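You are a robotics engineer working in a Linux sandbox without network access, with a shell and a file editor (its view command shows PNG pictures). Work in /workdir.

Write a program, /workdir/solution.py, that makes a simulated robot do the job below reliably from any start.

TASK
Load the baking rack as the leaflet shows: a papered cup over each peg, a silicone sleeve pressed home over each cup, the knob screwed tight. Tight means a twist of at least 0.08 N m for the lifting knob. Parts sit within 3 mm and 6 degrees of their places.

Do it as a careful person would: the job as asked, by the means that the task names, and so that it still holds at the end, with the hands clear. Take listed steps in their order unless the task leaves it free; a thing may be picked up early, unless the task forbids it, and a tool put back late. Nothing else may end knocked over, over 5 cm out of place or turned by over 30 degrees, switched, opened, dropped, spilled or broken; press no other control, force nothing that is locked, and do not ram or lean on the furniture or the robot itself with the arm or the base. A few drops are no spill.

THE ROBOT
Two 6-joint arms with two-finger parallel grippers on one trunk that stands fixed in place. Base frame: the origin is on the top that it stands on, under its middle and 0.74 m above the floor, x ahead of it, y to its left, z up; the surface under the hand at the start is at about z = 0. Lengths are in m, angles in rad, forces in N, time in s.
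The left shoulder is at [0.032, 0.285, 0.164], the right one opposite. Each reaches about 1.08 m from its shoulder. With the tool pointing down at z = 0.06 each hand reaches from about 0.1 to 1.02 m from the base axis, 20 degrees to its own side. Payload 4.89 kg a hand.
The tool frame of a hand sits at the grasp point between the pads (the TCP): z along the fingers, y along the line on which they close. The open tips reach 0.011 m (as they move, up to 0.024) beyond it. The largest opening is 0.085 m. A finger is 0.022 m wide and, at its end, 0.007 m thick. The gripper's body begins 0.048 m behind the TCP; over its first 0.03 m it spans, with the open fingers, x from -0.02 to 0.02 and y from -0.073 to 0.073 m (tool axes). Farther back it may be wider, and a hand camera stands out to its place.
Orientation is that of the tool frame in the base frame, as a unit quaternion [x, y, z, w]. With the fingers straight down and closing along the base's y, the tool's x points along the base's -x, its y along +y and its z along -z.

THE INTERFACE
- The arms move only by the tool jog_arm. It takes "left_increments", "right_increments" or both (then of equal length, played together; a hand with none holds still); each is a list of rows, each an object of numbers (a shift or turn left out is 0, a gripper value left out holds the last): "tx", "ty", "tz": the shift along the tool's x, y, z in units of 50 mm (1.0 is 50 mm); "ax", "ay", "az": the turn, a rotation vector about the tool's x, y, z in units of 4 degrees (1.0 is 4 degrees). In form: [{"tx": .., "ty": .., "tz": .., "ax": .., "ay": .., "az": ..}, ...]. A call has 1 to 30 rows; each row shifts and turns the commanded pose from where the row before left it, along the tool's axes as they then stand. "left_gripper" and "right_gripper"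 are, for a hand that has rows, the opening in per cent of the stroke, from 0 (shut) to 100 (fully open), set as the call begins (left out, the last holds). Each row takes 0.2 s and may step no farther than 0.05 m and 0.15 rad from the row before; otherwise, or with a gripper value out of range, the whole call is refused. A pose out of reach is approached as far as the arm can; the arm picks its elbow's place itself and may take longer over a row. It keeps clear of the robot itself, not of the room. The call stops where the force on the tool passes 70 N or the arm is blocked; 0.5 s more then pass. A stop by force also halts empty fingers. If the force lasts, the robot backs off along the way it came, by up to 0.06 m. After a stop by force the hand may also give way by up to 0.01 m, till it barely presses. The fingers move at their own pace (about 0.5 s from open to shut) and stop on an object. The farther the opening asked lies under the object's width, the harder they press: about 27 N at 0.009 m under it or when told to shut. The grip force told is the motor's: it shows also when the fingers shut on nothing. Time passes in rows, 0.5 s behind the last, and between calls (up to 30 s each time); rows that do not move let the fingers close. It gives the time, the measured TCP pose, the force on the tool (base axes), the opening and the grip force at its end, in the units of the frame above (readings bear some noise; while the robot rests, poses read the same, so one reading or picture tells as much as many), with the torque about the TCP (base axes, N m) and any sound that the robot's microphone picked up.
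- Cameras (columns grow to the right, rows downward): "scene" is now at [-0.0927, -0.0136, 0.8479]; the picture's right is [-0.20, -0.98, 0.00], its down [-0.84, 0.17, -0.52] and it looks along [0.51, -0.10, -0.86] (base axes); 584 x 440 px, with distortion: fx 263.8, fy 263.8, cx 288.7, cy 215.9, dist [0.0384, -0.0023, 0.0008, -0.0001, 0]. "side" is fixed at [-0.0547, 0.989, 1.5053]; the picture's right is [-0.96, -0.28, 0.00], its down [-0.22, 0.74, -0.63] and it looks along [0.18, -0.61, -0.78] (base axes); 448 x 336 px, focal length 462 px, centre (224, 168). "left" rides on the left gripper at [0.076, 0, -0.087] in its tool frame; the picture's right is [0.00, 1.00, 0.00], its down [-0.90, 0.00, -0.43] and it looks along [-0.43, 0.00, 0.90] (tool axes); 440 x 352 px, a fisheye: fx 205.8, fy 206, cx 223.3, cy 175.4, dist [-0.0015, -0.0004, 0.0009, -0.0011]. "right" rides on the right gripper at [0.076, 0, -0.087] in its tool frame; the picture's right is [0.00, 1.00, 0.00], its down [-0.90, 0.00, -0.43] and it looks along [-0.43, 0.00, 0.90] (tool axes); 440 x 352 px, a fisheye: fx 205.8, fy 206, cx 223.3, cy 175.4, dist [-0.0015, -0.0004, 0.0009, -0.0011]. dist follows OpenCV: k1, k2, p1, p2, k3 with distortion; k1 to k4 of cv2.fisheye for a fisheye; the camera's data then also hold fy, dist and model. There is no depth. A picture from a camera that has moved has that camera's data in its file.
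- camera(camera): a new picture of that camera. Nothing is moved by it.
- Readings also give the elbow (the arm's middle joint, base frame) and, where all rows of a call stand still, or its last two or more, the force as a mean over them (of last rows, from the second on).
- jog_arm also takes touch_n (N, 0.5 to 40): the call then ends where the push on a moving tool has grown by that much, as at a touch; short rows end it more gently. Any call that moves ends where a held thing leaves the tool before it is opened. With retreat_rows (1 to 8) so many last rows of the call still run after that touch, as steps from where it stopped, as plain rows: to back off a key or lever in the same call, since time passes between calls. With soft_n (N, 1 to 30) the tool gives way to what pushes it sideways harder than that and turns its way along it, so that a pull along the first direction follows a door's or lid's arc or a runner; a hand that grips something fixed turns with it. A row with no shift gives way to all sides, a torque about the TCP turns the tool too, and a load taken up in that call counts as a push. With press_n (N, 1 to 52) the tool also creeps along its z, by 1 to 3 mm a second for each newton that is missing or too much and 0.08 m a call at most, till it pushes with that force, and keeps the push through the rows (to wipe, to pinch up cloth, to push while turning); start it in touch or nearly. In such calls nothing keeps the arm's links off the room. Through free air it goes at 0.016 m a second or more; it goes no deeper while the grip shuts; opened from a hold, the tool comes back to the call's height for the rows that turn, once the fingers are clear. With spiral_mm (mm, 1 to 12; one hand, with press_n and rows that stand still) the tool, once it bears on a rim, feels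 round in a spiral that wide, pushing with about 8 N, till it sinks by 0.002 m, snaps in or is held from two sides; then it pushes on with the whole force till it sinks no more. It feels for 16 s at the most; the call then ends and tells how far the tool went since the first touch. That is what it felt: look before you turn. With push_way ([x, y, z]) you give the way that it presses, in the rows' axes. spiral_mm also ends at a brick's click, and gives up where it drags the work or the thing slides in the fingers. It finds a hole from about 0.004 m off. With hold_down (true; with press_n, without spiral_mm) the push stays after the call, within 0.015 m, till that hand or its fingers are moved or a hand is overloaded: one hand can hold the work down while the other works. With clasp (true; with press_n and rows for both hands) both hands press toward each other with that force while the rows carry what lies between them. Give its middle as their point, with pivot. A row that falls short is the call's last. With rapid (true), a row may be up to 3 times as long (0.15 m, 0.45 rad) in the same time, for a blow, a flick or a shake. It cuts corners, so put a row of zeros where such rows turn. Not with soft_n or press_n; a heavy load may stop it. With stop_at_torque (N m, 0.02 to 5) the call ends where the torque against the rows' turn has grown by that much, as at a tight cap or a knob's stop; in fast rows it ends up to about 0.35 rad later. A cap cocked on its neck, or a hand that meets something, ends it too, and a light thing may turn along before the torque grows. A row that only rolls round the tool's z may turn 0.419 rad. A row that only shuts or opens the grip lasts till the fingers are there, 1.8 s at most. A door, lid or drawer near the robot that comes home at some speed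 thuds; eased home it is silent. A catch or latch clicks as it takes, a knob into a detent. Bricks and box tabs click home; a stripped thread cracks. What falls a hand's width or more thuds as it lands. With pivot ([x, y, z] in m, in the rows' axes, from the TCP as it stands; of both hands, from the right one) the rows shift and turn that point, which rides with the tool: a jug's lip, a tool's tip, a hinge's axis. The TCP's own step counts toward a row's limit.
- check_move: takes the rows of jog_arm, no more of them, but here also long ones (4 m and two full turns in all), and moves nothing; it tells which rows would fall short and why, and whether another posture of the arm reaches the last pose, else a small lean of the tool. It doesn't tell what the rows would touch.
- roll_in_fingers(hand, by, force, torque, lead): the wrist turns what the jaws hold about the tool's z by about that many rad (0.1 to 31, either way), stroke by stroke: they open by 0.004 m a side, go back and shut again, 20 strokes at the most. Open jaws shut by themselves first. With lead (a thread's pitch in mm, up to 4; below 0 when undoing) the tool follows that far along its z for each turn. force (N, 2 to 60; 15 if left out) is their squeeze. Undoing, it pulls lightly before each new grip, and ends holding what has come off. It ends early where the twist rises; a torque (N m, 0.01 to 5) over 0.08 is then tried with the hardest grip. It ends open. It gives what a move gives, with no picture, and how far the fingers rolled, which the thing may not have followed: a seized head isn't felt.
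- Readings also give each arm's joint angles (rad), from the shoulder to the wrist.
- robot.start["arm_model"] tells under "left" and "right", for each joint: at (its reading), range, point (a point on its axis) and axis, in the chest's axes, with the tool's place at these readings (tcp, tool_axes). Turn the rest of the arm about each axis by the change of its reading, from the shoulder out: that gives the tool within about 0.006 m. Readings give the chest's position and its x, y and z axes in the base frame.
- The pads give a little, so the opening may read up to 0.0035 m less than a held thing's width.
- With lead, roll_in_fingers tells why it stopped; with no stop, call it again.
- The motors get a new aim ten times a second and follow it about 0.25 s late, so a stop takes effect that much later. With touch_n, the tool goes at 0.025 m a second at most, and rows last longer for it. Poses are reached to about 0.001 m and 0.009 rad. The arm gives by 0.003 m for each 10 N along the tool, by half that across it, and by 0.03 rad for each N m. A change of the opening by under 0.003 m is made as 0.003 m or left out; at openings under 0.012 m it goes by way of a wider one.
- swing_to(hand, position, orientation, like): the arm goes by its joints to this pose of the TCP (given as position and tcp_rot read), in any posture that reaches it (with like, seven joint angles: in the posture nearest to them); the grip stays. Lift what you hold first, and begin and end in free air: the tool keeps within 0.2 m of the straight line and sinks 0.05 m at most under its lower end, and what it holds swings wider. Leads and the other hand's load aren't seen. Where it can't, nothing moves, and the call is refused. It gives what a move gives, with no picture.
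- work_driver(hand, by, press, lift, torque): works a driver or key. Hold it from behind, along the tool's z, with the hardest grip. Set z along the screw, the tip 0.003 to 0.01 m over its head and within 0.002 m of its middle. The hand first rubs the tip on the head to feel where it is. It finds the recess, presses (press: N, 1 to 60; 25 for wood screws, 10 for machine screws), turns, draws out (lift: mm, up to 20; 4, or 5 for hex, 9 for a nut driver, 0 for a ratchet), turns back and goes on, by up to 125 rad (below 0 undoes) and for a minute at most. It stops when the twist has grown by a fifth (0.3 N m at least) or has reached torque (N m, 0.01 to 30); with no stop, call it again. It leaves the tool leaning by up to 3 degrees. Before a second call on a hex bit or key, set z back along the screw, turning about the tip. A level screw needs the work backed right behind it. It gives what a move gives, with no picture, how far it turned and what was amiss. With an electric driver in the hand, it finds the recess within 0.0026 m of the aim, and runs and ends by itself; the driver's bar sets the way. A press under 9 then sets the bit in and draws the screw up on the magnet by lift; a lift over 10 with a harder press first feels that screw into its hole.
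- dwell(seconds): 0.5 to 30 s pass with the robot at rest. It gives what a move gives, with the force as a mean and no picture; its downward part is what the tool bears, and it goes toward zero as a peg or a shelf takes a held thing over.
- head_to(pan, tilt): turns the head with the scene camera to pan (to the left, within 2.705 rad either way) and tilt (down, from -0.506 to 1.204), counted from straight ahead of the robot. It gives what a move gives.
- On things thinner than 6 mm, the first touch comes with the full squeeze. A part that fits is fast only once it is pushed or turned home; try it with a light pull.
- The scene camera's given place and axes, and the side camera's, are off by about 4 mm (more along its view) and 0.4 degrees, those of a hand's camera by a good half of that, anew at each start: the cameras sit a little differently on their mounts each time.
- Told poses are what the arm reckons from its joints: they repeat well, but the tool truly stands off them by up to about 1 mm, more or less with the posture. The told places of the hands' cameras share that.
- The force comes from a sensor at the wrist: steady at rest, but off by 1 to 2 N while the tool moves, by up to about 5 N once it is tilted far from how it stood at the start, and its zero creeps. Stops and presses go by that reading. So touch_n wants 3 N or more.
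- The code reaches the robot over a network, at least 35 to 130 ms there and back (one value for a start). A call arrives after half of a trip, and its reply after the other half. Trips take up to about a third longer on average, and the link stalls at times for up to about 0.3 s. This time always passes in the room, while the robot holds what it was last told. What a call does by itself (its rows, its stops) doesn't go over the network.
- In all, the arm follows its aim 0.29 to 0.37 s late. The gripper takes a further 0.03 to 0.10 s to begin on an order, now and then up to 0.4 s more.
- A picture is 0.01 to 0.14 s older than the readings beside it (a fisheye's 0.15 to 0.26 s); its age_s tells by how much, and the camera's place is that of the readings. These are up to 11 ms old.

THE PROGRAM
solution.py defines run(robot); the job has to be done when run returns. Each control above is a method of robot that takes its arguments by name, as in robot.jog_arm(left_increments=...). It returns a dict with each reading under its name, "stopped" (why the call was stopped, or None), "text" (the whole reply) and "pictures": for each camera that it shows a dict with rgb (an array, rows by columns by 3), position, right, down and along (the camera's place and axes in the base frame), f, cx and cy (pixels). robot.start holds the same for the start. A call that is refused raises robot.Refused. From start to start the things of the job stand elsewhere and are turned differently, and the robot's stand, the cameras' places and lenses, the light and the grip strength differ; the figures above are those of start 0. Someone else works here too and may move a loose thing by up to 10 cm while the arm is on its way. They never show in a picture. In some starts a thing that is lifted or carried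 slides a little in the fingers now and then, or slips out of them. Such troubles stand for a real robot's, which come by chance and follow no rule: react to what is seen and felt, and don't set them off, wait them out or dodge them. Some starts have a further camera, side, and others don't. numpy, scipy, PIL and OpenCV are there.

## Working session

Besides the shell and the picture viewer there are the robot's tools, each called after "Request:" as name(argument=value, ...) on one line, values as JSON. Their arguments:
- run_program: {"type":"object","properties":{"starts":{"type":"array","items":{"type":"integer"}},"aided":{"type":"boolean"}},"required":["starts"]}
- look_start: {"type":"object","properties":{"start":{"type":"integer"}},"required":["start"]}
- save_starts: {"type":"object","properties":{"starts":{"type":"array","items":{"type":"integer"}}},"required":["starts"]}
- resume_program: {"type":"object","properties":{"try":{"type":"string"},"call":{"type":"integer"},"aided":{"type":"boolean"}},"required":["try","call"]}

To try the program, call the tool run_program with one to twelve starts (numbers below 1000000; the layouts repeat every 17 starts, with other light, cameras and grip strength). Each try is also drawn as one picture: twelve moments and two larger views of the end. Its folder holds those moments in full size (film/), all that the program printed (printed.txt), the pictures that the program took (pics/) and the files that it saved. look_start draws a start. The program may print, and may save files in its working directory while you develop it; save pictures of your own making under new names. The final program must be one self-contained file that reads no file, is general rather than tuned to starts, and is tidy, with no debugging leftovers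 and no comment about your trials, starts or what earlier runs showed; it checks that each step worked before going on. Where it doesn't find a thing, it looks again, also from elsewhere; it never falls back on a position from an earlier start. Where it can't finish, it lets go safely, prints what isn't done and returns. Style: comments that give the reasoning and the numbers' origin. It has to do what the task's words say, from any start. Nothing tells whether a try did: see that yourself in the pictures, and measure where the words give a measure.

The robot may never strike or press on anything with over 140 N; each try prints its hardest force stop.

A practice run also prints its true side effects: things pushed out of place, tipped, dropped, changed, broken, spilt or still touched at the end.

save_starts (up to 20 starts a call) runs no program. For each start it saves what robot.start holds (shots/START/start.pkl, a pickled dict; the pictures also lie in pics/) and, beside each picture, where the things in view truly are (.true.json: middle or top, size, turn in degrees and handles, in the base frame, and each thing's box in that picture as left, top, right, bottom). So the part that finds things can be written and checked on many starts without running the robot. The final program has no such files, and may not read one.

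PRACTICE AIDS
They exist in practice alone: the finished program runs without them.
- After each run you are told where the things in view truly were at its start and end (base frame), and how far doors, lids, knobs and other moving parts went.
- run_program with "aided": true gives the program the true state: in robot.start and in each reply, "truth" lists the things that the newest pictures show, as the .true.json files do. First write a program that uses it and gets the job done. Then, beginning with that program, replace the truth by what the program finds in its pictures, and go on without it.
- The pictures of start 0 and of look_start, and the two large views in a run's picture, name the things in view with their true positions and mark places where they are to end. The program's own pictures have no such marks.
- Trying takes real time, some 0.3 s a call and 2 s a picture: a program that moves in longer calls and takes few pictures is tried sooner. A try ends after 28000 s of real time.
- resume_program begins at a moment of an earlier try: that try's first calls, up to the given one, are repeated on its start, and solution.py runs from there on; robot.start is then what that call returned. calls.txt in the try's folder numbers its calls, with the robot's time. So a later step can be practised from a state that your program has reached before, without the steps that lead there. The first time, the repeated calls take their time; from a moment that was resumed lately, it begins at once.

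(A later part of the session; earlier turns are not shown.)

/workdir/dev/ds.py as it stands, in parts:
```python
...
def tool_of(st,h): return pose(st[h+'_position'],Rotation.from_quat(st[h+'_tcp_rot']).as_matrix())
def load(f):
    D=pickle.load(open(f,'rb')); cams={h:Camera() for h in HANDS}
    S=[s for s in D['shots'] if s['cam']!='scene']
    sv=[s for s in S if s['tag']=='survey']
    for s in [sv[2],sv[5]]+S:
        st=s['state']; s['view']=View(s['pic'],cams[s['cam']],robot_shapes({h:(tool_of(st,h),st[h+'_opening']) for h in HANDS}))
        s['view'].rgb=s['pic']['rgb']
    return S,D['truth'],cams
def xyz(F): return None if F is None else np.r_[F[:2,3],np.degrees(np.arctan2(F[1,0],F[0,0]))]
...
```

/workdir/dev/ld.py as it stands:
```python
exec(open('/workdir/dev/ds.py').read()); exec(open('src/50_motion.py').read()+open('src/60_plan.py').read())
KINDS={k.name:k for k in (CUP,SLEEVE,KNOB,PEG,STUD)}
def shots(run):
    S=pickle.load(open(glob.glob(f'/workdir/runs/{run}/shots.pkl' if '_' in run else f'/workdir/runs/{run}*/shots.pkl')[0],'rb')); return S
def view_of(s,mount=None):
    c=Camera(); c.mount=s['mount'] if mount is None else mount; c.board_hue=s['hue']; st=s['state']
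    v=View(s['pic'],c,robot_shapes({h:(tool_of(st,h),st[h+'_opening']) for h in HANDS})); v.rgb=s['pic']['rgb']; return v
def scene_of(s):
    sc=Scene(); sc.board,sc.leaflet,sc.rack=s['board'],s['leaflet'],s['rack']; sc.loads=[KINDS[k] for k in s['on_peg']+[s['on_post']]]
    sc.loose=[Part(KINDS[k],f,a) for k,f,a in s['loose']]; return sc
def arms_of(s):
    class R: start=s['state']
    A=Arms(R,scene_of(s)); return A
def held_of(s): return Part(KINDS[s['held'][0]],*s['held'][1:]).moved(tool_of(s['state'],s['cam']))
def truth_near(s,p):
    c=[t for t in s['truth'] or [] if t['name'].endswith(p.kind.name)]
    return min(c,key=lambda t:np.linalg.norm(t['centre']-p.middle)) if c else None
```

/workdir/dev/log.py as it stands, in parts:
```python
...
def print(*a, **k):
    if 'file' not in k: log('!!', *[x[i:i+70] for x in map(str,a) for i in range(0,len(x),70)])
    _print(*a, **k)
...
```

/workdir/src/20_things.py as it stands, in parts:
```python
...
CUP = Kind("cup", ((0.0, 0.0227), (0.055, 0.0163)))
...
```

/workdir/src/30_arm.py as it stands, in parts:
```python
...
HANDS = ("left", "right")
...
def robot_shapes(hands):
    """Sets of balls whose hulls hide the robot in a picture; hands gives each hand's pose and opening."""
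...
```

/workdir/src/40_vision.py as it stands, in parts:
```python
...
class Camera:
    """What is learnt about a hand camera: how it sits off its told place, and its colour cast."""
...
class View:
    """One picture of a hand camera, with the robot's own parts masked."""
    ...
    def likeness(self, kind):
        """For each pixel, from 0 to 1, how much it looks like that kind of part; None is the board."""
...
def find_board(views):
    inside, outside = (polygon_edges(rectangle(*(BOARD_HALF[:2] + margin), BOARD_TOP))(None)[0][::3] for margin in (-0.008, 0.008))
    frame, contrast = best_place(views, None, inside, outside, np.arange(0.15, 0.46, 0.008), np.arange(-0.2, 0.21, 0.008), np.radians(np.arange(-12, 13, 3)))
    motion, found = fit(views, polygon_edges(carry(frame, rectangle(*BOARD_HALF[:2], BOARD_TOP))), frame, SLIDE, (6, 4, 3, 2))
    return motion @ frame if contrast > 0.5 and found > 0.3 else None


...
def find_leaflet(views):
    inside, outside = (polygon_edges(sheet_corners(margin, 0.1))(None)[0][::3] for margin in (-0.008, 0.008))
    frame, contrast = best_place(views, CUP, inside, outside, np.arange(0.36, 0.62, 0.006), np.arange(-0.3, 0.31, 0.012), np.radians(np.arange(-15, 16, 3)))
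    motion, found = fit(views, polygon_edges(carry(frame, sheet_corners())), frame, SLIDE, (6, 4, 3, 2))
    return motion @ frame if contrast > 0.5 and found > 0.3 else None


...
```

Request:
run_program(starts=[51,68,85,57,74,65,55,56,58,59,61,62], aided=true)

```text
start 51: the program ran to its end; ended at 647 s after 369 calls; force stops 0; side effects: none; picture: runs/018_start51/film.png
truly, at the start (base frame, m): papered shot cup middle [0.206, 0.29, 0.039], turned 83.0 degrees; papered shot cup middle [0.173, 0.187, 0.033], turned 163.0 degrees; papered shot cup middle [0.35, 0.322, 0.039], turned -124.0 degrees; papered shot cup middle [0.337, 0.241, 0.039], turned -60.0 degrees; silicone sleeve middle [0.24, -0.15, 0.037], turned -170.0 degrees; silicone sleeve middle [0.452, -0.087, 0.026], turned -127.0 degrees; silicone sleeve middle [0.33, -0.358, 0.026], turned -92.0 degrees; silicone sleeve middle [0.446, -0.268, 0.032], turned 160.0 degrees; lifting knob middle [0.231, -0.347, 0.011], turned -10.0 degrees; baking rack leaflet middle [0.618, -0.069, 0.133], turned -91.0 degrees; baking rack middle [0.31, 0.0, 0.061], turned -90.0 degrees; baking work board middle [0.31, 0.0, 0.006], turned -90.0 degrees
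truly, at the end (base frame, m): papered shot cup middle [0.274, 0.039, 0.048], turned -52.0 degrees; papered shot cup middle [0.35, -0.038, 0.048], turned 157.0 degrees; papered shot cup middle [0.273, -0.037, 0.048], turned -109.0 degrees; papered shot cup middle [0.35, 0.039, 0.048], turned -136.0 degrees; silicone sleeve middle [0.273, -0.037, 0.046], turned 131.0 degrees; silicone sleeve middle [0.35, -0.038, 0.046], turned -128.0 degrees; silicone sleeve middle [0.274, 0.039, 0.046], turned 8.0 degrees; silicone sleeve middle [0.35, 0.039, 0.046], turned -164.0 degrees; lifting knob middle [0.311, 0.001, 0.112], turned -163.0 degrees; baking rack leaflet middle [0.618, -0.069, 0.133], turned -91.0 degrees
Mishap: no loose sleeve is to be seen.
The rack is loaded.

start 68: the program ran to its end; ended at 584 s after 317 calls; force stops 0; side effects: none; picture: runs/018_start68/film.png
truly, at the start (base frame, m): papered shot cup middle [0.206, 0.29, 0.039], turned 83.0 degrees; papered shot cup middle [0.173, 0.187, 0.033], turned 163.0 degrees; papered shot cup middle [0.35, 0.322, 0.039], turned -124.0 degrees; papered shot cup middle [0.337, 0.241, 0.039], turned -60.0 degrees; silicone sleeve middle [0.24, -0.15, 0.037], turned -170.0 degrees; silicone sleeve middle [0.452, -0.087, 0.026], turned -127.0 degrees; silicone sleeve middle [0.33, -0.358, 0.026], turned -92.0 degrees; silicone sleeve middle [0.446, -0.268, 0.032], turned 160.0 degrees; lifting knob middle [0.231, -0.347, 0.011], turned -10.0 degrees; baking rack leaflet middle [0.618, -0.069, 0.133], turned -91.0 degrees; baking rack middle [0.31, 0.0, 0.061], turned -90.0 degrees; baking work board middle [0.31, 0.0, 0.006], turned -90.0 degrees
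truly, at the end (base frame, m): papered shot cup middle [0.274, 0.038, 0.048], turned -53.0 degrees; papered shot cup middle [0.348, -0.039, 0.048], turned 147.0 degrees; papered shot cup middle [0.272, -0.038, 0.048], turned -109.0 degrees; papered shot cup middle [0.349, 0.036, 0.048], turned -137.0 degrees; silicone sleeve middle [0.272, -0.038, 0.046], turned 127.0 degrees; silicone sleeve middle [0.348, -0.039, 0.046], turned -65.0 degrees; silicone sleeve middle [0.349, 0.036, 0.046], turned -29.0 degrees; silicone sleeve middle [0.274, 0.038, 0.046], turned 147.0 degrees; lifting knob middle [0.31, 0.0, 0.112], turned -169.0 degrees; baking rack leaflet middle [0.618, -0.069, 0.133], turned -91.0 degrees
The rack is loaded.

start 85: the program ran to its end; ended at 733 s after 442 calls; force stops 0; side effects: none; picture: runs/018_start85/film.png
truly, at the start (base frame, m): papered shot cup middle [0.206, 0.29, 0.039], turned 83.0 degrees; papered shot cup middle [0.173, 0.187, 0.033], turned 163.0 degrees; papered shot cup middle [0.35, 0.322, 0.039], turned -124.0 degrees; papered shot cup middle [0.337, 0.241, 0.039], turned -60.0 degrees; silicone sleeve middle [0.24, -0.15, 0.037], turned -170.0 degrees; silicone sleeve middle [0.452, -0.087, 0.026], turned -127.0 degrees; silicone sleeve middle [0.33, -0.358, 0.026], turned -92.0 degrees; silicone sleeve middle [0.446, -0.268, 0.032], turned 160.0 degrees; lifting knob middle [0.231, -0.347, 0.011], turned -10.0 degrees; baking rack leaflet middle [0.618, -0.069, 0.133], turned -91.0 degrees; baking rack middle [0.31, 0.0, 0.061], turned -90.0 degrees; baking work board middle [0.31, 0.0, 0.006], turned -90.0 degrees
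truly, at the end (base frame, m): papered shot cup middle [0.272, -0.038, 0.048], turned 147.0 degrees; papered shot cup middle [0.273, 0.038, 0.048], turned 162.0 degrees; papered shot cup middle [0.348, -0.039, 0.048], turned -168.0 degrees; papered shot cup middle [0.349, 0.037, 0.048], turned -137.0 degrees; silicone sleeve middle [0.272, -0.038, 0.046], turned 146.0 degrees; silicone sleeve middle [0.348, -0.039, 0.046], turned -63.0 degrees; silicone sleeve middle [0.349, 0.037, 0.046], turned -26.0 degrees; silicone sleeve middle [0.273, 0.038, 0.046], turned 143.0 degrees; lifting knob middle [0.31, -0.001, 0.112], turned 32.0 degrees; baking rack leaflet middle [0.618, -0.069, 0.133], turned -91.0 degrees
Mishap: the cup slipped out of the left hand.
Mishap: the cup slipped out of the left hand.
Mishap: the cup slipped out of the left hand.
The rack is loaded.

start 57: the program ran to its end; ended at 645 s after 381 calls; force stops 0; side effects: none; picture: runs/018_start57/film.png
truly, at the start (base frame, m): papered shot cup middle [0.109, 0.188, 0.019], turned -77.0 degrees; papered shot cup middle [0.357, 0.246, 0.039], turned -55.0 degrees; papered shot cup middle [0.401, 0.09, 0.032], turned -144.0 degrees; papered shot cup middle [0.31, 0.149, 0.039], turned -97.0 degrees; silicone sleeve middle [0.127, -0.23, 0.032], turned -18.0 degrees; silicone sleeve middle [0.402, -0.17, 0.026], turned -154.0 degrees; silicone sleeve middle [0.235, -0.195, 0.037], turned -148.0 degrees; silicone sleeve middle [0.35, -0.357, 0.031], turned -97.0 degrees; lifting knob middle [0.273, -0.392, 0.011], turned -150.0 degrees; baking rack leaflet middle [0.561, -0.015, 0.133], turned -90.0 degrees; baking rack middle [0.26, 0.0, 0.061], turned -90.0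 degrees; baking work board middle [0.26, 0.0, 0.006], turned -90.0 degrees
truly, at the end (base frame, m): papered shot cup middle [0.222, -0.038, 0.048], turned 124.0 degrees; papered shot cup middle [0.224, 0.038, 0.048], turned -176.0 degrees; papered shot cup middle [0.298, -0.039, 0.048], turned 169.0 degrees; papered shot cup middle [0.299, 0.037, 0.048], turned -23.0 degrees; silicone sleeve middle [0.299, 0.037, 0.046], turned -52.0 degrees; silicone sleeve middle [0.298, -0.039, 0.046], turned 148.0 degrees; silicone sleeve middle [0.222, -0.038, 0.046], turned -144.0 degrees; silicone sleeve middle [0.224, 0.038, 0.046], turned -66.0 degrees; lifting knob middle [0.261, 0.0, 0.112], turned 28.0 degrees; baking rack leaflet middle [0.561, -0.015, 0.133], turned -90.0 degrees
The rack is loaded.

start 74: the program ran to its end; ended at 732 s after 426 calls; force stops 0; side effects: none; picture: runs/018_start74/film.png
truly, at the start (base frame, m): papered shot cup middle [0.109, 0.188, 0.019], turned -77.0 degrees; papered shot cup middle [0.357, 0.246, 0.039], turned -55.0 degrees; papered shot cup middle [0.401, 0.09, 0.032], turned -144.0 degrees; papered shot cup middle [0.31, 0.149, 0.039], turned -97.0 degrees; silicone sleeve middle [0.127, -0.23, 0.032], turned -18.0 degrees; silicone sleeve middle [0.402, -0.17, 0.026], turned -154.0 degrees; silicone sleeve middle [0.235, -0.195, 0.037], turned -148.0 degrees; silicone sleeve middle [0.35, -0.357, 0.031], turned -97.0 degrees; lifting knob middle [0.273, -0.392, 0.011], turned -150.0 degrees; baking rack leaflet middle [0.561, -0.015, 0.133], turned -90.0 degrees; baking rack middle [0.26, 0.0, 0.061], turned -90.0 degrees; baking work board middle [0.26, 0.0, 0.006], turned -90.0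 degrees
truly, at the end (base frame, m): papered shot cup middle [0.222, -0.036, 0.048], turned 169.0 degrees; papered shot cup middle [0.224, 0.04, 0.048], turned -178.0 degrees; papered shot cup middle [0.299, -0.036, 0.048], turned 172.0 degrees; papered shot cup middle [0.299, 0.039, 0.048], turned -19.0 degrees; silicone sleeve middle [0.224, 0.04, 0.046], turned 29.0 degrees; silicone sleeve middle [0.299, -0.036, 0.046], turned 149.0 degrees; silicone sleeve middle [0.222, -0.036, 0.046], turned -156.0 degrees; silicone sleeve middle [0.299, 0.039, 0.046], turned -133.0 degrees; lifting knob middle [0.261, 0.001, 0.112], turned 28.0 degrees; baking rack leaflet middle [0.561, -0.015, 0.133], turned -90.0 degrees
Mishap: the cup stuck 16 mm over its seat.
The rack is loaded.

start 65: the program ran to its end; ended at 610 s after 347 calls; force stops 0; side effects: none; picture: runs/018_start65/film.png
truly, at the start (base frame, m): papered shot cup middle [0.391, 0.313, 0.039], turned -104.0 degrees; papered shot cup middle [0.158, 0.208, 0.019], turned 97.0 degrees; papered shot cup middle [0.29, 0.191, 0.039], turned -53.0 degrees; papered shot cup middle [0.281, 0.328, 0.039], turned -162.0 degrees; silicone sleeve middle [0.174, -0.258, 0.032], turned -144.0 degrees; silicone sleeve middle [0.45, -0.222, 0.031], turned -176.0 degrees; silicone sleeve middle [0.309, -0.175, 0.037], turned -31.0 degrees; silicone sleeve middle [0.446, -0.129, 0.032], turned -78.0 degrees; lifting knob middle [0.27, -0.315, 0.022], turned -155.0 degrees; baking rack leaflet middle [0.603, -0.022, 0.133], turned -90.0 degrees; baking rack middle [0.31, 0.0, 0.061], turned -90.0 degrees; baking work board middle [0.31, 0.0, 0.006], turned -90.0 degrees
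truly, at the end (base frame, m): papered shot cup middle [0.35, 0.037, 0.048], turned -60.0 degrees; papered shot cup middle [0.35, -0.038, 0.048], turned -5.0 degrees; papered shot cup middle [0.274, 0.039, 0.048], turned -68.0 degrees; papered shot cup middle [0.274, -0.039, 0.048], turned 139.0 degrees; silicone sleeve middle [0.274, 0.039, 0.046], turned -102.0 degrees; silicone sleeve middle [0.35, 0.037, 0.046], turned -128.0 degrees; silicone sleeve middle [0.274, -0.039, 0.046], turned -29.0 degrees; silicone sleeve middle [0.35, -0.038, 0.046], turned -117.0 degrees; lifting knob middle [0.311, 0.0, 0.112], turned 39.0 degrees; baking rack leaflet middle [0.603, -0.022, 0.133], turned -90.0 degrees
The rack is loaded.

start 55: the program ran to its end; ended at 499 s after 282 calls; force stops 0; side effects: none; picture: runs/018_start55/film.png
truly, at the start (base frame, m): papered shot cup middle [0.38, 0.147, 0.039], turned -105.0 degrees; papered shot cup middle [0.421, 0.225, 0.039], turned -174.0 degrees; papered shot cup middle [0.326, 0.366, 0.019], turned 167.0 degrees; papered shot cup middle [0.35, 0.26, 0.039], turned -3.0 degrees; silicone sleeve middle [0.278, -0.202, 0.037], turned -97.0 degrees; silicone sleeve middle [0.411, -0.248, 0.037], turned -163.0 degrees; silicone sleeve middle [0.17, -0.232, 0.031], turned 70.0 degrees; silicone sleeve middle [0.167, -0.092, 0.031], turned -54.0 degrees; lifting knob middle [0.342, -0.136, 0.022], turned -123.0 degrees; baking rack leaflet middle [0.613, 0.031, 0.133], turned -88.0 degrees; baking rack middle [0.31, 0.0, 0.061], turned -90.0 degrees; baking work board middle [0.31, 0.0, 0.006], turned -90.0 degrees
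truly, at the end (base frame, m): papered shot cup middle [0.38, 0.147, 0.039], turned -105.0 degrees; papered shot cup middle [0.421, 0.225, 0.039], turned -174.0 degrees; papered shot cup middle [0.326, 0.366, 0.019], turned 167.0 degrees; papered shot cup middle [0.35, 0.26, 0.039], turned -3.0 degrees; silicone sleeve middle [0.278, -0.202, 0.037], turned -97.0 degrees; silicone sleeve middle [0.411, -0.248, 0.037], turned -163.0 degrees; silicone sleeve middle [0.17, -0.232, 0.031], turned 70.0 degrees; silicone sleeve middle [0.167, -0.092, 0.031], turned -54.0 degrees; lifting knob middle [0.342, -0.136, 0.022], turned -123.0 degrees; baking rack leaflet middle [0.613, 0.031, 0.133], turned -88.0 degrees
Mishap: the board, the leaflet or the rack is not to be seen.
Mishap: the board, the leaflet or the rack is not to be seen.
Mishap: the board, the leaflet or the rack is not to be seen.
Mishap: the board, the leaflet or the rack is not to be seen.
Mishap: the board, the leaflet or the rack is not to be seen.
Mishap: the board, the leaflet or the rack is not to be seen.
Mishap: the board, the leaflet or the rack is not to be seen.
Mishap: the board, the leaflet or the rack is not to be seen.
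Mishap: the board, the leaflet or the rack is not to be seen.
Mishap: the board, the leaflet or the rack is not to be seen.
Mishap: the board, the leaflet or the rack is not to be seen.
Mishap: the board, the leaflet or the rack is not to be seen.
Mishap: the board, the leaflet or the rack is not to be seen.
Mishap: the board, the leaflet or the rack is not to be seen.
Mishap: the board, the leaflet or the rack is not to be seen.
Mishap: the board, the leaflet or the rack is not to be seen.
Mishap: the board, the leaflet or the rack is not to be seen.
Mishap: the board, the leaflet or the rack is not to be seen.
Mishap: the board, the leaflet or the rack is not to be seen.
Mishap: the board, the leaflet or the rack is not to be seen.
Not done: 4 of the cups not on a peg; 4 of the sleeves not pressed home; the knob not screwed tight.

start 56: the program ran to its end; ended at 632 s after 349 calls; force stops 0; side effects: none; picture: runs/018_start56/film.png
truly, at the start (base frame, m): papered shot cup middle [0.296, 0.325, 0.039], turned -58.0 degrees; papered shot cup middle [0.402, 0.222, 0.039], turned -179.0 degrees; papered shot cup middle [0.303, 0.148, 0.039], turned 146.0 degrees; papered shot cup middle [0.157, 0.167, 0.019], turned -96.0 degrees; silicone sleeve middle [0.411, -0.298, 0.037], turned -88.0 degrees; silicone sleeve middle [0.289, -0.375, 0.026], turned 105.0 degrees; silicone sleeve middle [0.442, -0.2, 0.032], turned 137.0 degrees; silicone sleeve middle [0.322, -0.19, 0.037], turned 108.0 degrees; lifting knob middle [0.241, -0.214, 0.022], turned -103.0 degrees; baking rack leaflet middle [0.6, 0.028, 0.133], turned -93.0 degrees; baking rack middle [0.31, 0.0, 0.061], turned -90.0 degrees
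truly, at the end (base frame, m): papered shot cup middle [0.273, -0.039, 0.048], turned -102.0 degrees; papered shot cup middle [0.349, 0.037, 0.048], turned -121.0 degrees; papered shot cup middle [0.273, 0.038, 0.048], turned 130.0 degrees; papered shot cup middle [0.349, -0.038, 0.048], turned -108.0 degrees; silicone sleeve middle [0.349, -0.038, 0.046], turned -143.0 degrees; silicone sleeve middle [0.273, 0.038, 0.046], turned 147.0 degrees; silicone sleeve middle [0.349, 0.037, 0.046], turned -118.0 degrees; silicone sleeve middle [0.273, -0.039, 0.046], turned 147.0 degrees; lifting knob middle [0.31, -0.001, 0.112], turned 60.0 degrees; baking rack leaflet middle [0.6, 0.028, 0.133], turned -93.0 degrees
Mishap: the cup slipped out of the left hand.
The rack is loaded.

start 58: the program ran to its end; ended at 621 s after 350 calls; force stops 0; side effects: none; picture: runs/018_start58/film.png
truly, at the start (base frame, m): papered shot cup middle [0.223, 0.324, 0.039], turned -22.0 degrees; papered shot cup middle [0.224, 0.223, 0.039], turned -44.0 degrees; papered shot cup middle [0.241, -0.173, 0.039], turned -126.0 degrees; papered shot cup middle [0.42, 0.137, 0.039], turned 140.0 degrees; silicone sleeve middle [0.403, -0.313, 0.037], turned 168.0 degrees; silicone sleeve middle [0.325, -0.284, 0.037], turned -9.0 degrees; silicone sleeve middle [0.363, -0.2, 0.037], turned 78.0 degrees; silicone sleeve middle [0.183, -0.292, 0.034], turned 21.0 degrees; lifting knob middle [0.267, -0.358, 0.011], turned -134.0 degrees; baking rack leaflet middle [0.592, -0.04, 0.133], turned -84.0 degrees; baking rack middle [0.31, 0.0, 0.061], turned -90.0 degrees; baking work board middle [0.31, 0.0, 0.006], turned -90.0 degrees
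truly, at the end (base frame, m): papered shot cup middle [0.35, -0.038, 0.048], turned -9.0 degrees; papered shot cup middle [0.274, 0.038, 0.048], turned 15.0 degrees; papered shot cup middle [0.274, -0.039, 0.048], turned -96.0 degrees; papered shot cup middle [0.35, 0.037, 0.048], turned 32.0 degrees; silicone sleeve middle [0.274, 0.038, 0.046], turned -117.0 degrees; silicone sleeve middle [0.35, -0.038, 0.046], turned -60.0 degrees; silicone sleeve middle [0.274, -0.039, 0.046], turned 106.0 degrees; silicone sleeve middle [0.35, 0.037, 0.046], turned -17.0 degrees; lifting knob middle [0.311, 0.0, 0.112], turned 24.0 degrees; baking rack leaflet middle [0.592, -0.04, 0.133], turned -84.0 degrees
The rack is loaded.

start 59: the program ran to its end; ended at 553 s after 317 calls; force stops 0; side effects: none; picture: runs/018_start59/film.png
truly, at the start (base frame, m): papered shot cup middle [0.199, 0.257, 0.039], turned -112.0 degrees; papered shot cup middle [0.405, 0.271, 0.028], turned 123.0 degrees; papered shot cup middle [0.343, 0.348, 0.039], turned 145.0 degrees; papered shot cup middle [0.34, 0.428, 0.039], turned -6.0 degrees; silicone sleeve middle [0.189, -0.083, 0.037], turned 96.0 degrees; silicone sleeve middle [0.257, -0.296, 0.026], turned 93.0 degrees; silicone sleeve middle [0.221, -0.216, 0.037], turned 53.0 degrees; silicone sleeve middle [0.392, -0.112, 0.032], turned 129.0 degrees; lifting knob middle [0.34, -0.25, 0.011], turned -64.0 degrees; baking rack leaflet middle [0.564, 0.085, 0.133], turned -86.0 degrees; baking rack middle [0.26, 0.1, 0.061], turned -90.0 degrees; baking work board middle [0.26, 0.1, 0.006], turned -90.0 degrees
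truly, at the end (base frame, m): papered shot cup middle [0.223, 0.14, 0.048], turned 144.0 degrees; papered shot cup middle [0.297, 0.139, 0.048], turned 168.0 degrees; papered shot cup middle [0.222, 0.062, 0.048], turned 100.0 degrees; papered shot cup middle [0.298, 0.063, 0.048], turned -170.0 degrees; silicone sleeve middle [0.222, 0.062, 0.046], turned -160.0 degrees; silicone sleeve middle [0.223, 0.14, 0.046], turned 145.0 degrees; silicone sleeve middle [0.298, 0.063, 0.046], turned 124.0 degrees; silicone sleeve middle [0.297, 0.139, 0.046], turned 173.0 degrees; lifting knob middle [0.26, 0.101, 0.112], turned -118.0 degrees; baking rack leaflet middle [0.564, 0.085, 0.133], turned -86.0 degrees
The rack is loaded.

start 61: the program ran to its end; ended at 655 s after 394 calls; force stops 0; side effects: none; picture: runs/018_start61/film.png
truly, at the start (base frame, m): papered shot cup middle [0.41, 0.215, 0.039], turned -102.0 degrees; papered shot cup middle [0.38, 0.303, 0.039], turned -93.0 degrees; papered shot cup middle [0.358, -0.078, 0.039], turned 110.0 degrees; papered shot cup middle [0.169, 0.231, 0.032], turned 151.0 degrees; silicone sleeve middle [0.17, -0.199, 0.031], turned -40.0 degrees; silicone sleeve middle [0.258, -0.307, 0.026], turned -178.0 degrees; silicone sleeve middle [0.456, -0.134, 0.026], turned 78.0 degrees; silicone sleeve middle [0.385, -0.319, 0.026], turned 77.0 degrees; lifting knob middle [0.248, -0.116, 0.022], turned -118.0 degrees; baking rack leaflet middle [0.613, 0.047, 0.133], turned -91.0 degrees; baking rack middle [0.31, 0.05, 0.061], turned -90.0 degrees; baking work board middle [0.31, 0.05, 0.006], turned -90.0 degrees
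truly, at the end (base frame, m): papered shot cup middle [0.348, 0.089, 0.048], turned -42.0 degrees; papered shot cup middle [0.273, 0.09, 0.048], turned 146.0 degrees; papered shot cup middle [0.349, 0.013, 0.048], turned 156.0 degrees; papered shot cup middle [0.273, 0.014, 0.048], turned 78.0 degrees; silicone sleeve middle [0.348, 0.089, 0.046], turned -65.0 degrees; silicone sleeve middle [0.273, 0.09, 0.046], turned -174.0 degrees; silicone sleeve middle [0.349, 0.013, 0.046], turned 15.0 degrees; silicone sleeve middle [0.273, 0.014, 0.046], turned -143.0 degrees; lifting knob middle [0.31, 0.051, 0.112], turned -30.0 degrees; baking rack leaflet middle [0.613, 0.047, 0.133], turned -91.0 degrees
Mishap: no loose sleeve is to be seen.
The rack is loaded.

start 62: the program ran to its end; ended at 688 s after 375 calls; force stops 0; side effects: none; picture: runs/018_start62/film.png
truly, at the start (base frame, m): papered shot cup middle [0.405, 0.105, 0.019], turned -86.0 degrees; papered shot cup middle [0.146, 0.186, 0.039], turned 36.0 degrees; papered shot cup middle [0.352, 0.263, 0.039], turned -161.0 degrees; papered shot cup middle [0.271, 0.272, 0.039], turned -175.0 degrees; silicone sleeve middle [0.408, -0.282, 0.026], turned -84.0 degrees; silicone sleeve middle [0.31, -0.198, 0.037], turned 62.0 degrees; silicone sleeve middle [0.27, -0.288, 0.037], turned 100.0 degrees; silicone sleeve middle [0.173, -0.325, 0.037], turned 46.0 degrees; lifting knob middle [0.152, -0.205, 0.022], turned -63.0 degrees; baking rack leaflet middle [0.527, -0.025, 0.133], turned -91.0 degrees; baking rack middle [0.26, -0.05, 0.061], turned -90.0 degrees; baking work board middle [0.26, -0.05, 0.006], turned -90.0 degrees
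truly, at the end (base frame, m): papered shot cup middle [0.222, -0.088, 0.048], turned -108.0 degrees; papered shot cup middle [0.223, -0.011, 0.048], turned 52.0 degrees; papered shot cup middle [0.3, -0.087, 0.048], turned 81.0 degrees; papered shot cup middle [0.299, -0.013, 0.048], turned -130.0 degrees; silicone sleeve middle [0.299, -0.013, 0.046], turned -144.0 degrees; silicone sleeve middle [0.3, -0.087, 0.046], turned -179.0 degrees; silicone sleeve middle [0.223, -0.011, 0.046], turned 125.0 degrees; silicone sleeve middle [0.222, -0.088, 0.046], turned 93.0 degrees; lifting knob middle [0.261, -0.05, 0.112], turned 110.0 degrees; baking rack leaflet middle [0.527, -0.025, 0.133], turned -91.0 degrees
The rack is loaded.
```

```bash
cd /workdir && head -12 runs/018_start55/log.txt | cut -c1-200; cat > dev/t28.py <<'EOF'
exec(open('/workdir/dev/ld.py').read())
S=shots('018_start55'); print(len(S),[ (s['cam'],s['hue']) for s in S[:16]])
cam=Camera(); vs=[]
for s in S[:7]:
    st=s['state']; v=View(s['pic'],cam,robot_shapes({h:(tool_of(st,h),st[h+'_opening']) for h in HANDS})); v.rgb=s['pic']['rgb']; vs.append(v)
print(cam.board_hue)
g=lambda a: cv2.cvtColor(np.uint8(np.clip(a,0,1)*255),cv2.COLOR_GRAY2BGR)
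cv2.imwrite('v/s55.png',np.vstack([np.hstack([v.rgb[...,::-1],g(v.likeness(None)*v.free),g(v.likeness(CUP)*v.free),g(v.warmth/1.5)]) for v in vs[:3]]))
print(xyz(find_board(vs[:2])),xyz(find_leaflet(vs[:2])))
EOF
python dev/t28.py
```

```text
22s c14 p4 !! Mishap: the board, the leaflet or the rack is not to be seen.
47s c28 p8 !! Mishap: the board, the leaflet or the rack is not to be seen.
72s c42 p12 !! Mishap: the board, the leaflet or the rack is not to be seen.
96s c56 p16 !! Mishap: the board, the leaflet or the rack is not to be seen.
121s c70 p20 !! Mishap: the board, the leaflet or the rack is not to be seen.
145s c84 p24 !! Mishap: the board, the leaflet or the rack is not to be seen.
170s c98 p28 !! Mishap: the board, the leaflet or the rack is not to be seen.
195s c112 p32 !! Mishap: the board, the leaflet or the rack is not to be seen.
220s c126 p36 !! Mishap: the board, the leaflet or the rack is not to be seen.
244s c140 p40 !! Mishap: the board, the leaflet or the rack is not to be seen.
269s c154 p44 !! Mishap: the board, the leaflet or the rack is not to be seen.
294s c168 p48 !! Mishap: the board, the leaflet or the rack is not to be seen.
80 [('left', None), ('left', np.float32(-0.0016711713)), ('left', np.float32(-0.0016711713)), ('left', np.float32(-0.0016711713)), ('left', np.float32(-0.0016711713)), ('left', np.float32(-0.0016711713)), ('left', np.float32(-0.0016711713)), ('left', np.float32(-0.0016711713)), ('left', np.float32(-0.0016711713)), ('left', np.float32(-0.0016711713)), ('left', np.float32(-0.0016711713)), ('left', np.float32(-0.0016711713)), ('left', np.float32(-0.0016711713)), ('left', np.float32(-0.0016711713)), ('left', np.float32(-0.0016711713)), ('left', np.float32(-0.0016711713))]
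-0.0016711713
None None
```

View /workdir/v/s55.png

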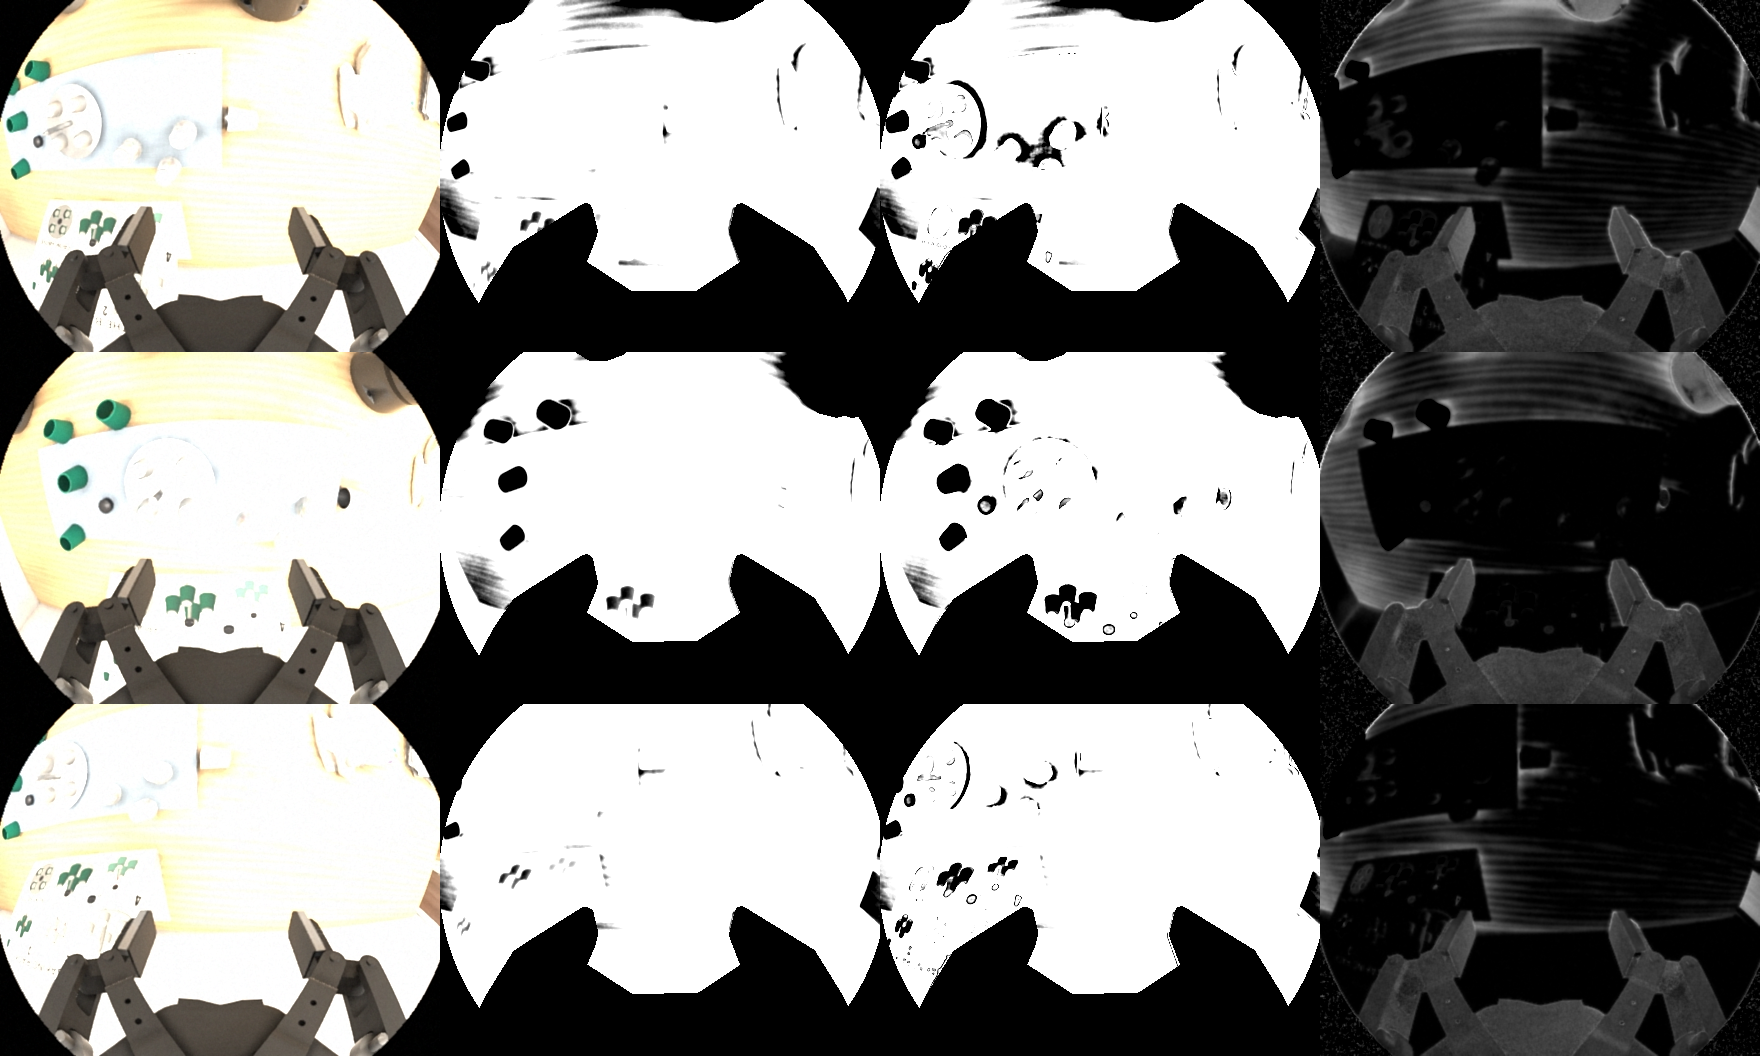

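Request:
save_starts(starts=[55,200,201,202,203,204,205,206,207,208,209,210,211,212,213,214,215,216,217,218])

```text
shots/55: start.pkl, pics/000_scene.true.json, pics/000_right.true.json, pics/000_left.true.json, pics/000_side.true.json
shots/200: start.pkl, pics/000_scene.true.json, pics/000_right.true.json, pics/000_left.true.json, pics/000_side.true.json
shots/201: start.pkl, pics/000_scene.true.json, pics/000_right.true.json, pics/000_left.true.json, pics/000_side.true.json
shots/202: start.pkl, pics/000_scene.true.json, pics/000_right.true.json, pics/000_left.true.json, pics/000_side.true.json
shots/203: start.pkl, pics/000_scene.true.json, pics/000_right.true.json, pics/000_left.true.json, pics/000_side.true.json
shots/204: start.pkl, pics/000_scene.true.json, pics/000_right.true.json, pics/000_left.true.json, pics/000_side.true.json
shots/205: start.pkl, pics/000_scene.true.json, pics/000_right.true.json, pics/000_left.true.json, pics/000_side.true.json
shots/206: start.pkl, pics/000_scene.true.json, pics/000_right.true.json, pics/000_left.true.json, pics/000_side.true.json
shots/207: start.pkl, pics/000_scene.true.json, pics/000_right.true.json, pics/000_left.true.json, pics/000_side.true.json
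shots/208: start.pkl, pics/000_scene.true.json, pics/000_right.true.json, pics/000_left.true.json, pics/000_side.true.json
shots/209: start.pkl, pics/000_scene.true.json, pics/000_right.true.json, pics/000_left.true.json, pics/000_side.true.json
shots/210: start.pkl, pics/000_scene.true.json, pics/000_right.true.json, pics/000_left.true.json, pics/000_side.true.json
shots/211: start.pkl, pics/000_scene.true.json, pics/000_right.true.json, pics/000_left.true.json, pics/000_side.true.json
shots/212: start.pkl, pics/000_scene.true.json, pics/000_right.true.json, pics/000_left.true.json, pics/000_side.true.json
shots/213: start.pkl, pics/000_scene.true.json, pics/000_right.true.json, pics/000_left.true.json, pics/000_side.true.json
shots/214: start.pkl, pics/000_scene.true.json, pics/000_right.true.json, pics/000_left.true.json, pics/000_side.true.json
shots/215: start.pkl, pics/000_scene.true.json, pics/000_right.true.json, pics/000_left.true.json, pics/000_side.true.json
shots/216: start.pkl, pics/000_scene.true.json, pics/000_right.true.json, pics/000_left.true.json, pics/000_side.true.json
shots/217: start.pkl, pics/000_scene.true.json, pics/000_right.true.json, pics/000_left.true.json, pics/000_side.true.json
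shots/218: start.pkl, pics/000_scene.true.json, pics/000_right.true.json, pics/000_left.true.json, pics/000_side.true.json
```

```bash
cd /workdir && ls shots/55 shots/55/pics; cat > dev/expo.py <<'EOF'
import pickle,glob,numpy as np,os,cv2,sys
rows=[]
for f in sorted(glob.glob('/workdir/shots/*/start.pkl'),key=lambda f:int(f.split('/')[-2])):
    n=int(f.split('/')[-2])
    if n<int(sys.argv[1]) and n!=55: continue
    s=pickle.load(open(f,'rb')); r=[]
    for c in ('left','right','scene','side'):
        if c not in s['pictures']: r.append('    -   '); continue
        im=s['pictures'][c]['rgb']; h,w=im.shape[:2]; m=im[h//8:h//2,w//4:3*w//4]
        r.append(f"{int(np.median(m[...,1])):3d}/{(m.max(-1)>=250).mean():.2f}")
    print(n,*r,sep='  ')
EOF
python dev/expo.py 0
```

```text
shots/55:
pics
start.pkl

shots/55/pics:
000_left.json
000_left.png
000_left.true.json
000_right.json
000_right.png
000_right.true.json
000_scene.json
000_scene.png
000_scene.true.json
000_side.json
000_side.png
000_side.true.json
0  153/0.00  152/0.01  111/0.00  115/0.00
1  148/0.00  111/0.00  111/0.00  107/0.00
2  154/0.00  133/0.00  121/0.00  117/0.00
3  188/0.08  136/0.00  135/0.00  145/0.00
4  158/0.01  130/0.00  114/0.00  127/0.00
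5  203/0.16  141/0.00  147/0.00  147/0.00
6  157/0.01  147/0.00  112/0.00  128/0.00
7  143/0.07  127/0.00  120/0.00  128/0.00
8  164/0.02  142/0.00  125/0.00  133/0.00
9  170/0.03  147/0.00  131/0.00  111/0.00
10  168/0.01  132/0.00  145/0.00  132/0.00
11  149/0.00  151/0.00  169/0.15  144/0.01
12  140/0.00  126/0.00  126/0.00  109/0.00
13  127/0.00  106/0.00  103/0.00   93/0.00
14  137/0.01  129/0.00  129/0.00  114/0.00
15  157/0.00  134/0.00  138/0.00  117/0.00
16  144/0.00  137/0.00  139/0.00  124/0.00
55  255/0.90  101/0.00  124/0.00  126/0.00
200  177/0.00  131/0.00  146/0.00  107/0.00
201  153/0.01  120/0.00  129/0.00  108/0.00
202  142/0.00  122/0.02  116/0.00  112/0.00
203  139/0.00  142/0.00  114/0.00  113/0.00
204  152/0.00  138/0.00  137/0.00  119/0.00
205  152/0.00  180/0.08  156/0.00  157/0.00
206  168/0.00  149/0.00  138/0.00  142/0.00
207  144/0.00  130/0.00  108/0.00  129/0.00
208  165/0.00  123/0.00  139/0.00  133/0.00
209  178/0.00  160/0.00  148/0.00  137/0.00
210  160/0.00  140/0.00  114/0.00  105/0.03
211  166/0.00  147/0.00  117/0.00   99/0.00
212  155/0.00  131/0.00  129/0.00  130/0.00
213  159/0.01  130/0.00  116/0.00  115/0.00
214  160/0.02  132/0.00  131/0.00  119/0.00
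215  170/0.00  159/0.01  155/0.00  145/0.06
216  160/0.00  170/0.01  142/0.00  124/0.08
217  144/0.00  140/0.00  112/0.00  119/0.00
218  163/0.00  128/0.00  123/0.00  112/0.00
```

```bash
cd /workdir && python - <<'EOF'
import pickle,numpy as np,cv2
ims=[]
for n in (55,4,5):
    s=pickle.load(open(f'shots/{n}/start.pkl','rb')); print(n,s['left_position'],s['right_position'],s.get('head pan, tilt'),{k:v for k,v in s['pictures']['left'].items() if k not in('rgb','position','right','down','along')})
    ims.append(np.hstack([cv2.resize(s['pictures'][c]['rgb'][...,::-1],(440,336)) for c in ('left','right','scene','side')]))
cv2.imwrite('v/e55.png',np.vstack(ims))
EOF
```

```text
55 [0.5412, 0.1481, 0.3606] [0.6484, -0.3006, 0.3107] [-0.014, 1.129] {'f': 205.8, 'cx': 223.3, 'cy': 175.4, 'fy': 206.0, 'dist': array([-0.0015, -0.0004,  0.0009, -0.0011]), 'model': 'fisheye', 'age_s': 0.196}
4 [0.5262, 0.1952, 0.3097] [0.4992, -0.2562, 0.305] [0.22, 1.091] {'f': 205.8, 'cx': 223.3, 'cy': 175.4, 'fy': 206.0, 'dist': array([-0.0015, -0.0004,  0.0009, -0.0011]), 'model': 'fisheye', 'age_s': 0.226}
5 [0.5439, 0.1389, 0.3697] [0.551, -0.2618, 0.2663] [-0.134, 1.126] {'f': 205.8, 'cx': 223.3, 'cy': 175.4, 'fy': 206.0, 'dist': array([-0.0015, -0.0004,  0.0009, -0.0011]), 'model': 'fisheye', 'age_s': 0.192}
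```

View /workdir/v/e55.png

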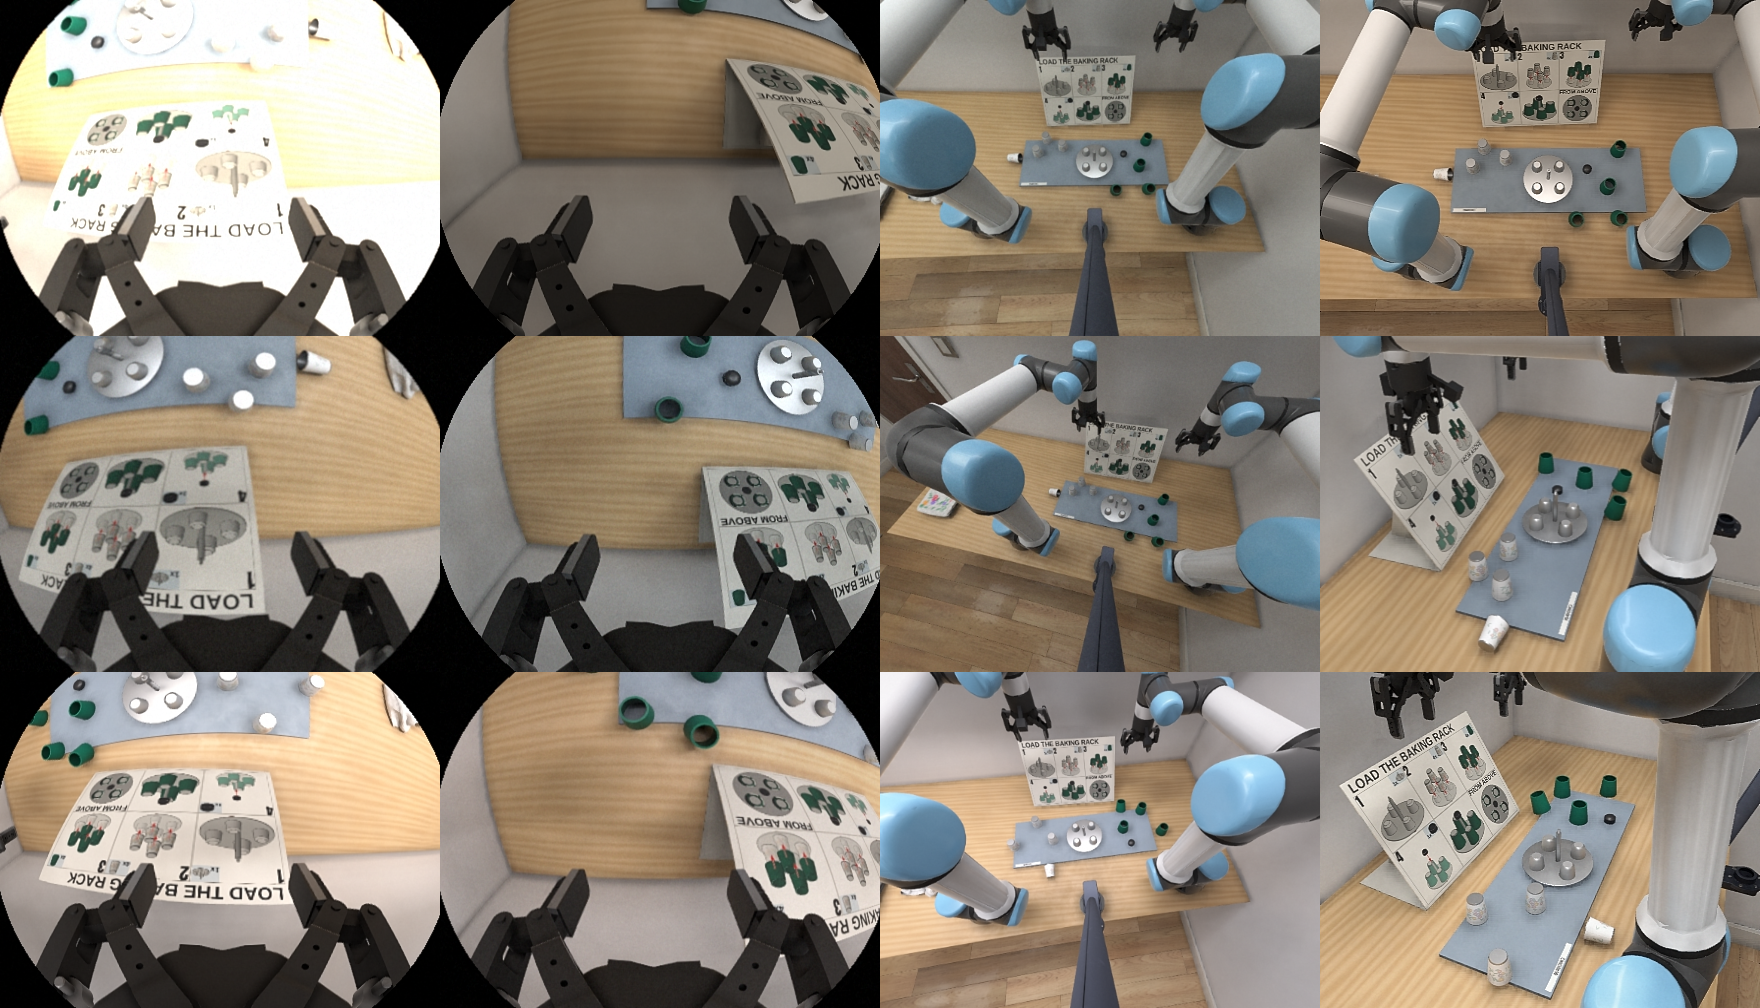

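Request:
save_starts(starts=[220,221,222,223,224,225,226,227,228,229,230,231,232,233,234,235,236,237,238,239])

```text
shots/220: start.pkl, pics/000_scene.true.json, pics/000_right.true.json, pics/000_left.true.json, pics/000_side.true.json
shots/221: start.pkl, pics/000_scene.true.json, pics/000_right.true.json, pics/000_left.true.json, pics/000_side.true.json
shots/222: start.pkl, pics/000_scene.true.json, pics/000_right.true.json, pics/000_left.true.json, pics/000_side.true.json
shots/223: start.pkl, pics/000_scene.true.json, pics/000_right.true.json, pics/000_left.true.json, pics/000_side.true.json
shots/224: start.pkl, pics/000_scene.true.json, pics/000_right.true.json, pics/000_left.true.json, pics/000_side.true.json
shots/225: start.pkl, pics/000_scene.true.json, pics/000_right.true.json, pics/000_left.true.json, pics/000_side.true.json
shots/226: start.pkl, pics/000_scene.true.json, pics/000_right.true.json, pics/000_left.true.json, pics/000_side.true.json
shots/227: start.pkl, pics/000_scene.true.json, pics/000_right.true.json, pics/000_left.true.json, pics/000_side.true.json
shots/228: start.pkl, pics/000_scene.true.json, pics/000_right.true.json, pics/000_left.true.json, pics/000_side.true.json
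shots/229: start.pkl, pics/000_scene.true.json, pics/000_right.true.json, pics/000_left.true.json, pics/000_side.true.json
shots/230: start.pkl, pics/000_scene.true.json, pics/000_right.true.json, pics/000_left.true.json, pics/000_side.true.json
shots/231: start.pkl, pics/000_scene.true.json, pics/000_right.true.json, pics/000_left.true.json, pics/000_side.true.json
shots/232: start.pkl, pics/000_scene.true.json, pics/000_right.true.json, pics/000_left.true.json, pics/000_side.true.json
shots/233: start.pkl, pics/000_scene.true.json, pics/000_right.true.json, pics/000_left.true.json, pics/000_side.true.json
shots/234: start.pkl, pics/000_scene.true.json, pics/000_right.true.json, pics/000_left.true.json, pics/000_side.true.json
shots/235: start.pkl, pics/000_scene.true.json, pics/000_right.true.json, pics/000_left.true.json, pics/000_side.true.json
shots/236: start.pkl, pics/000_scene.true.json, pics/000_right.true.json, pics/000_left.true.json, pics/000_side.true.json
shots/237: start.pkl, pics/000_scene.true.json, pics/000_right.true.json, pics/000_left.true.json, pics/000_side.true.json
shots/238: start.pkl, pics/000_scene.true.json, pics/000_right.true.json, pics/000_left.true.json, pics/000_side.true.json
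shots/239: start.pkl, pics/000_scene.true.json, pics/000_right.true.json, pics/000_left.true.json, pics/000_side.true.json
```

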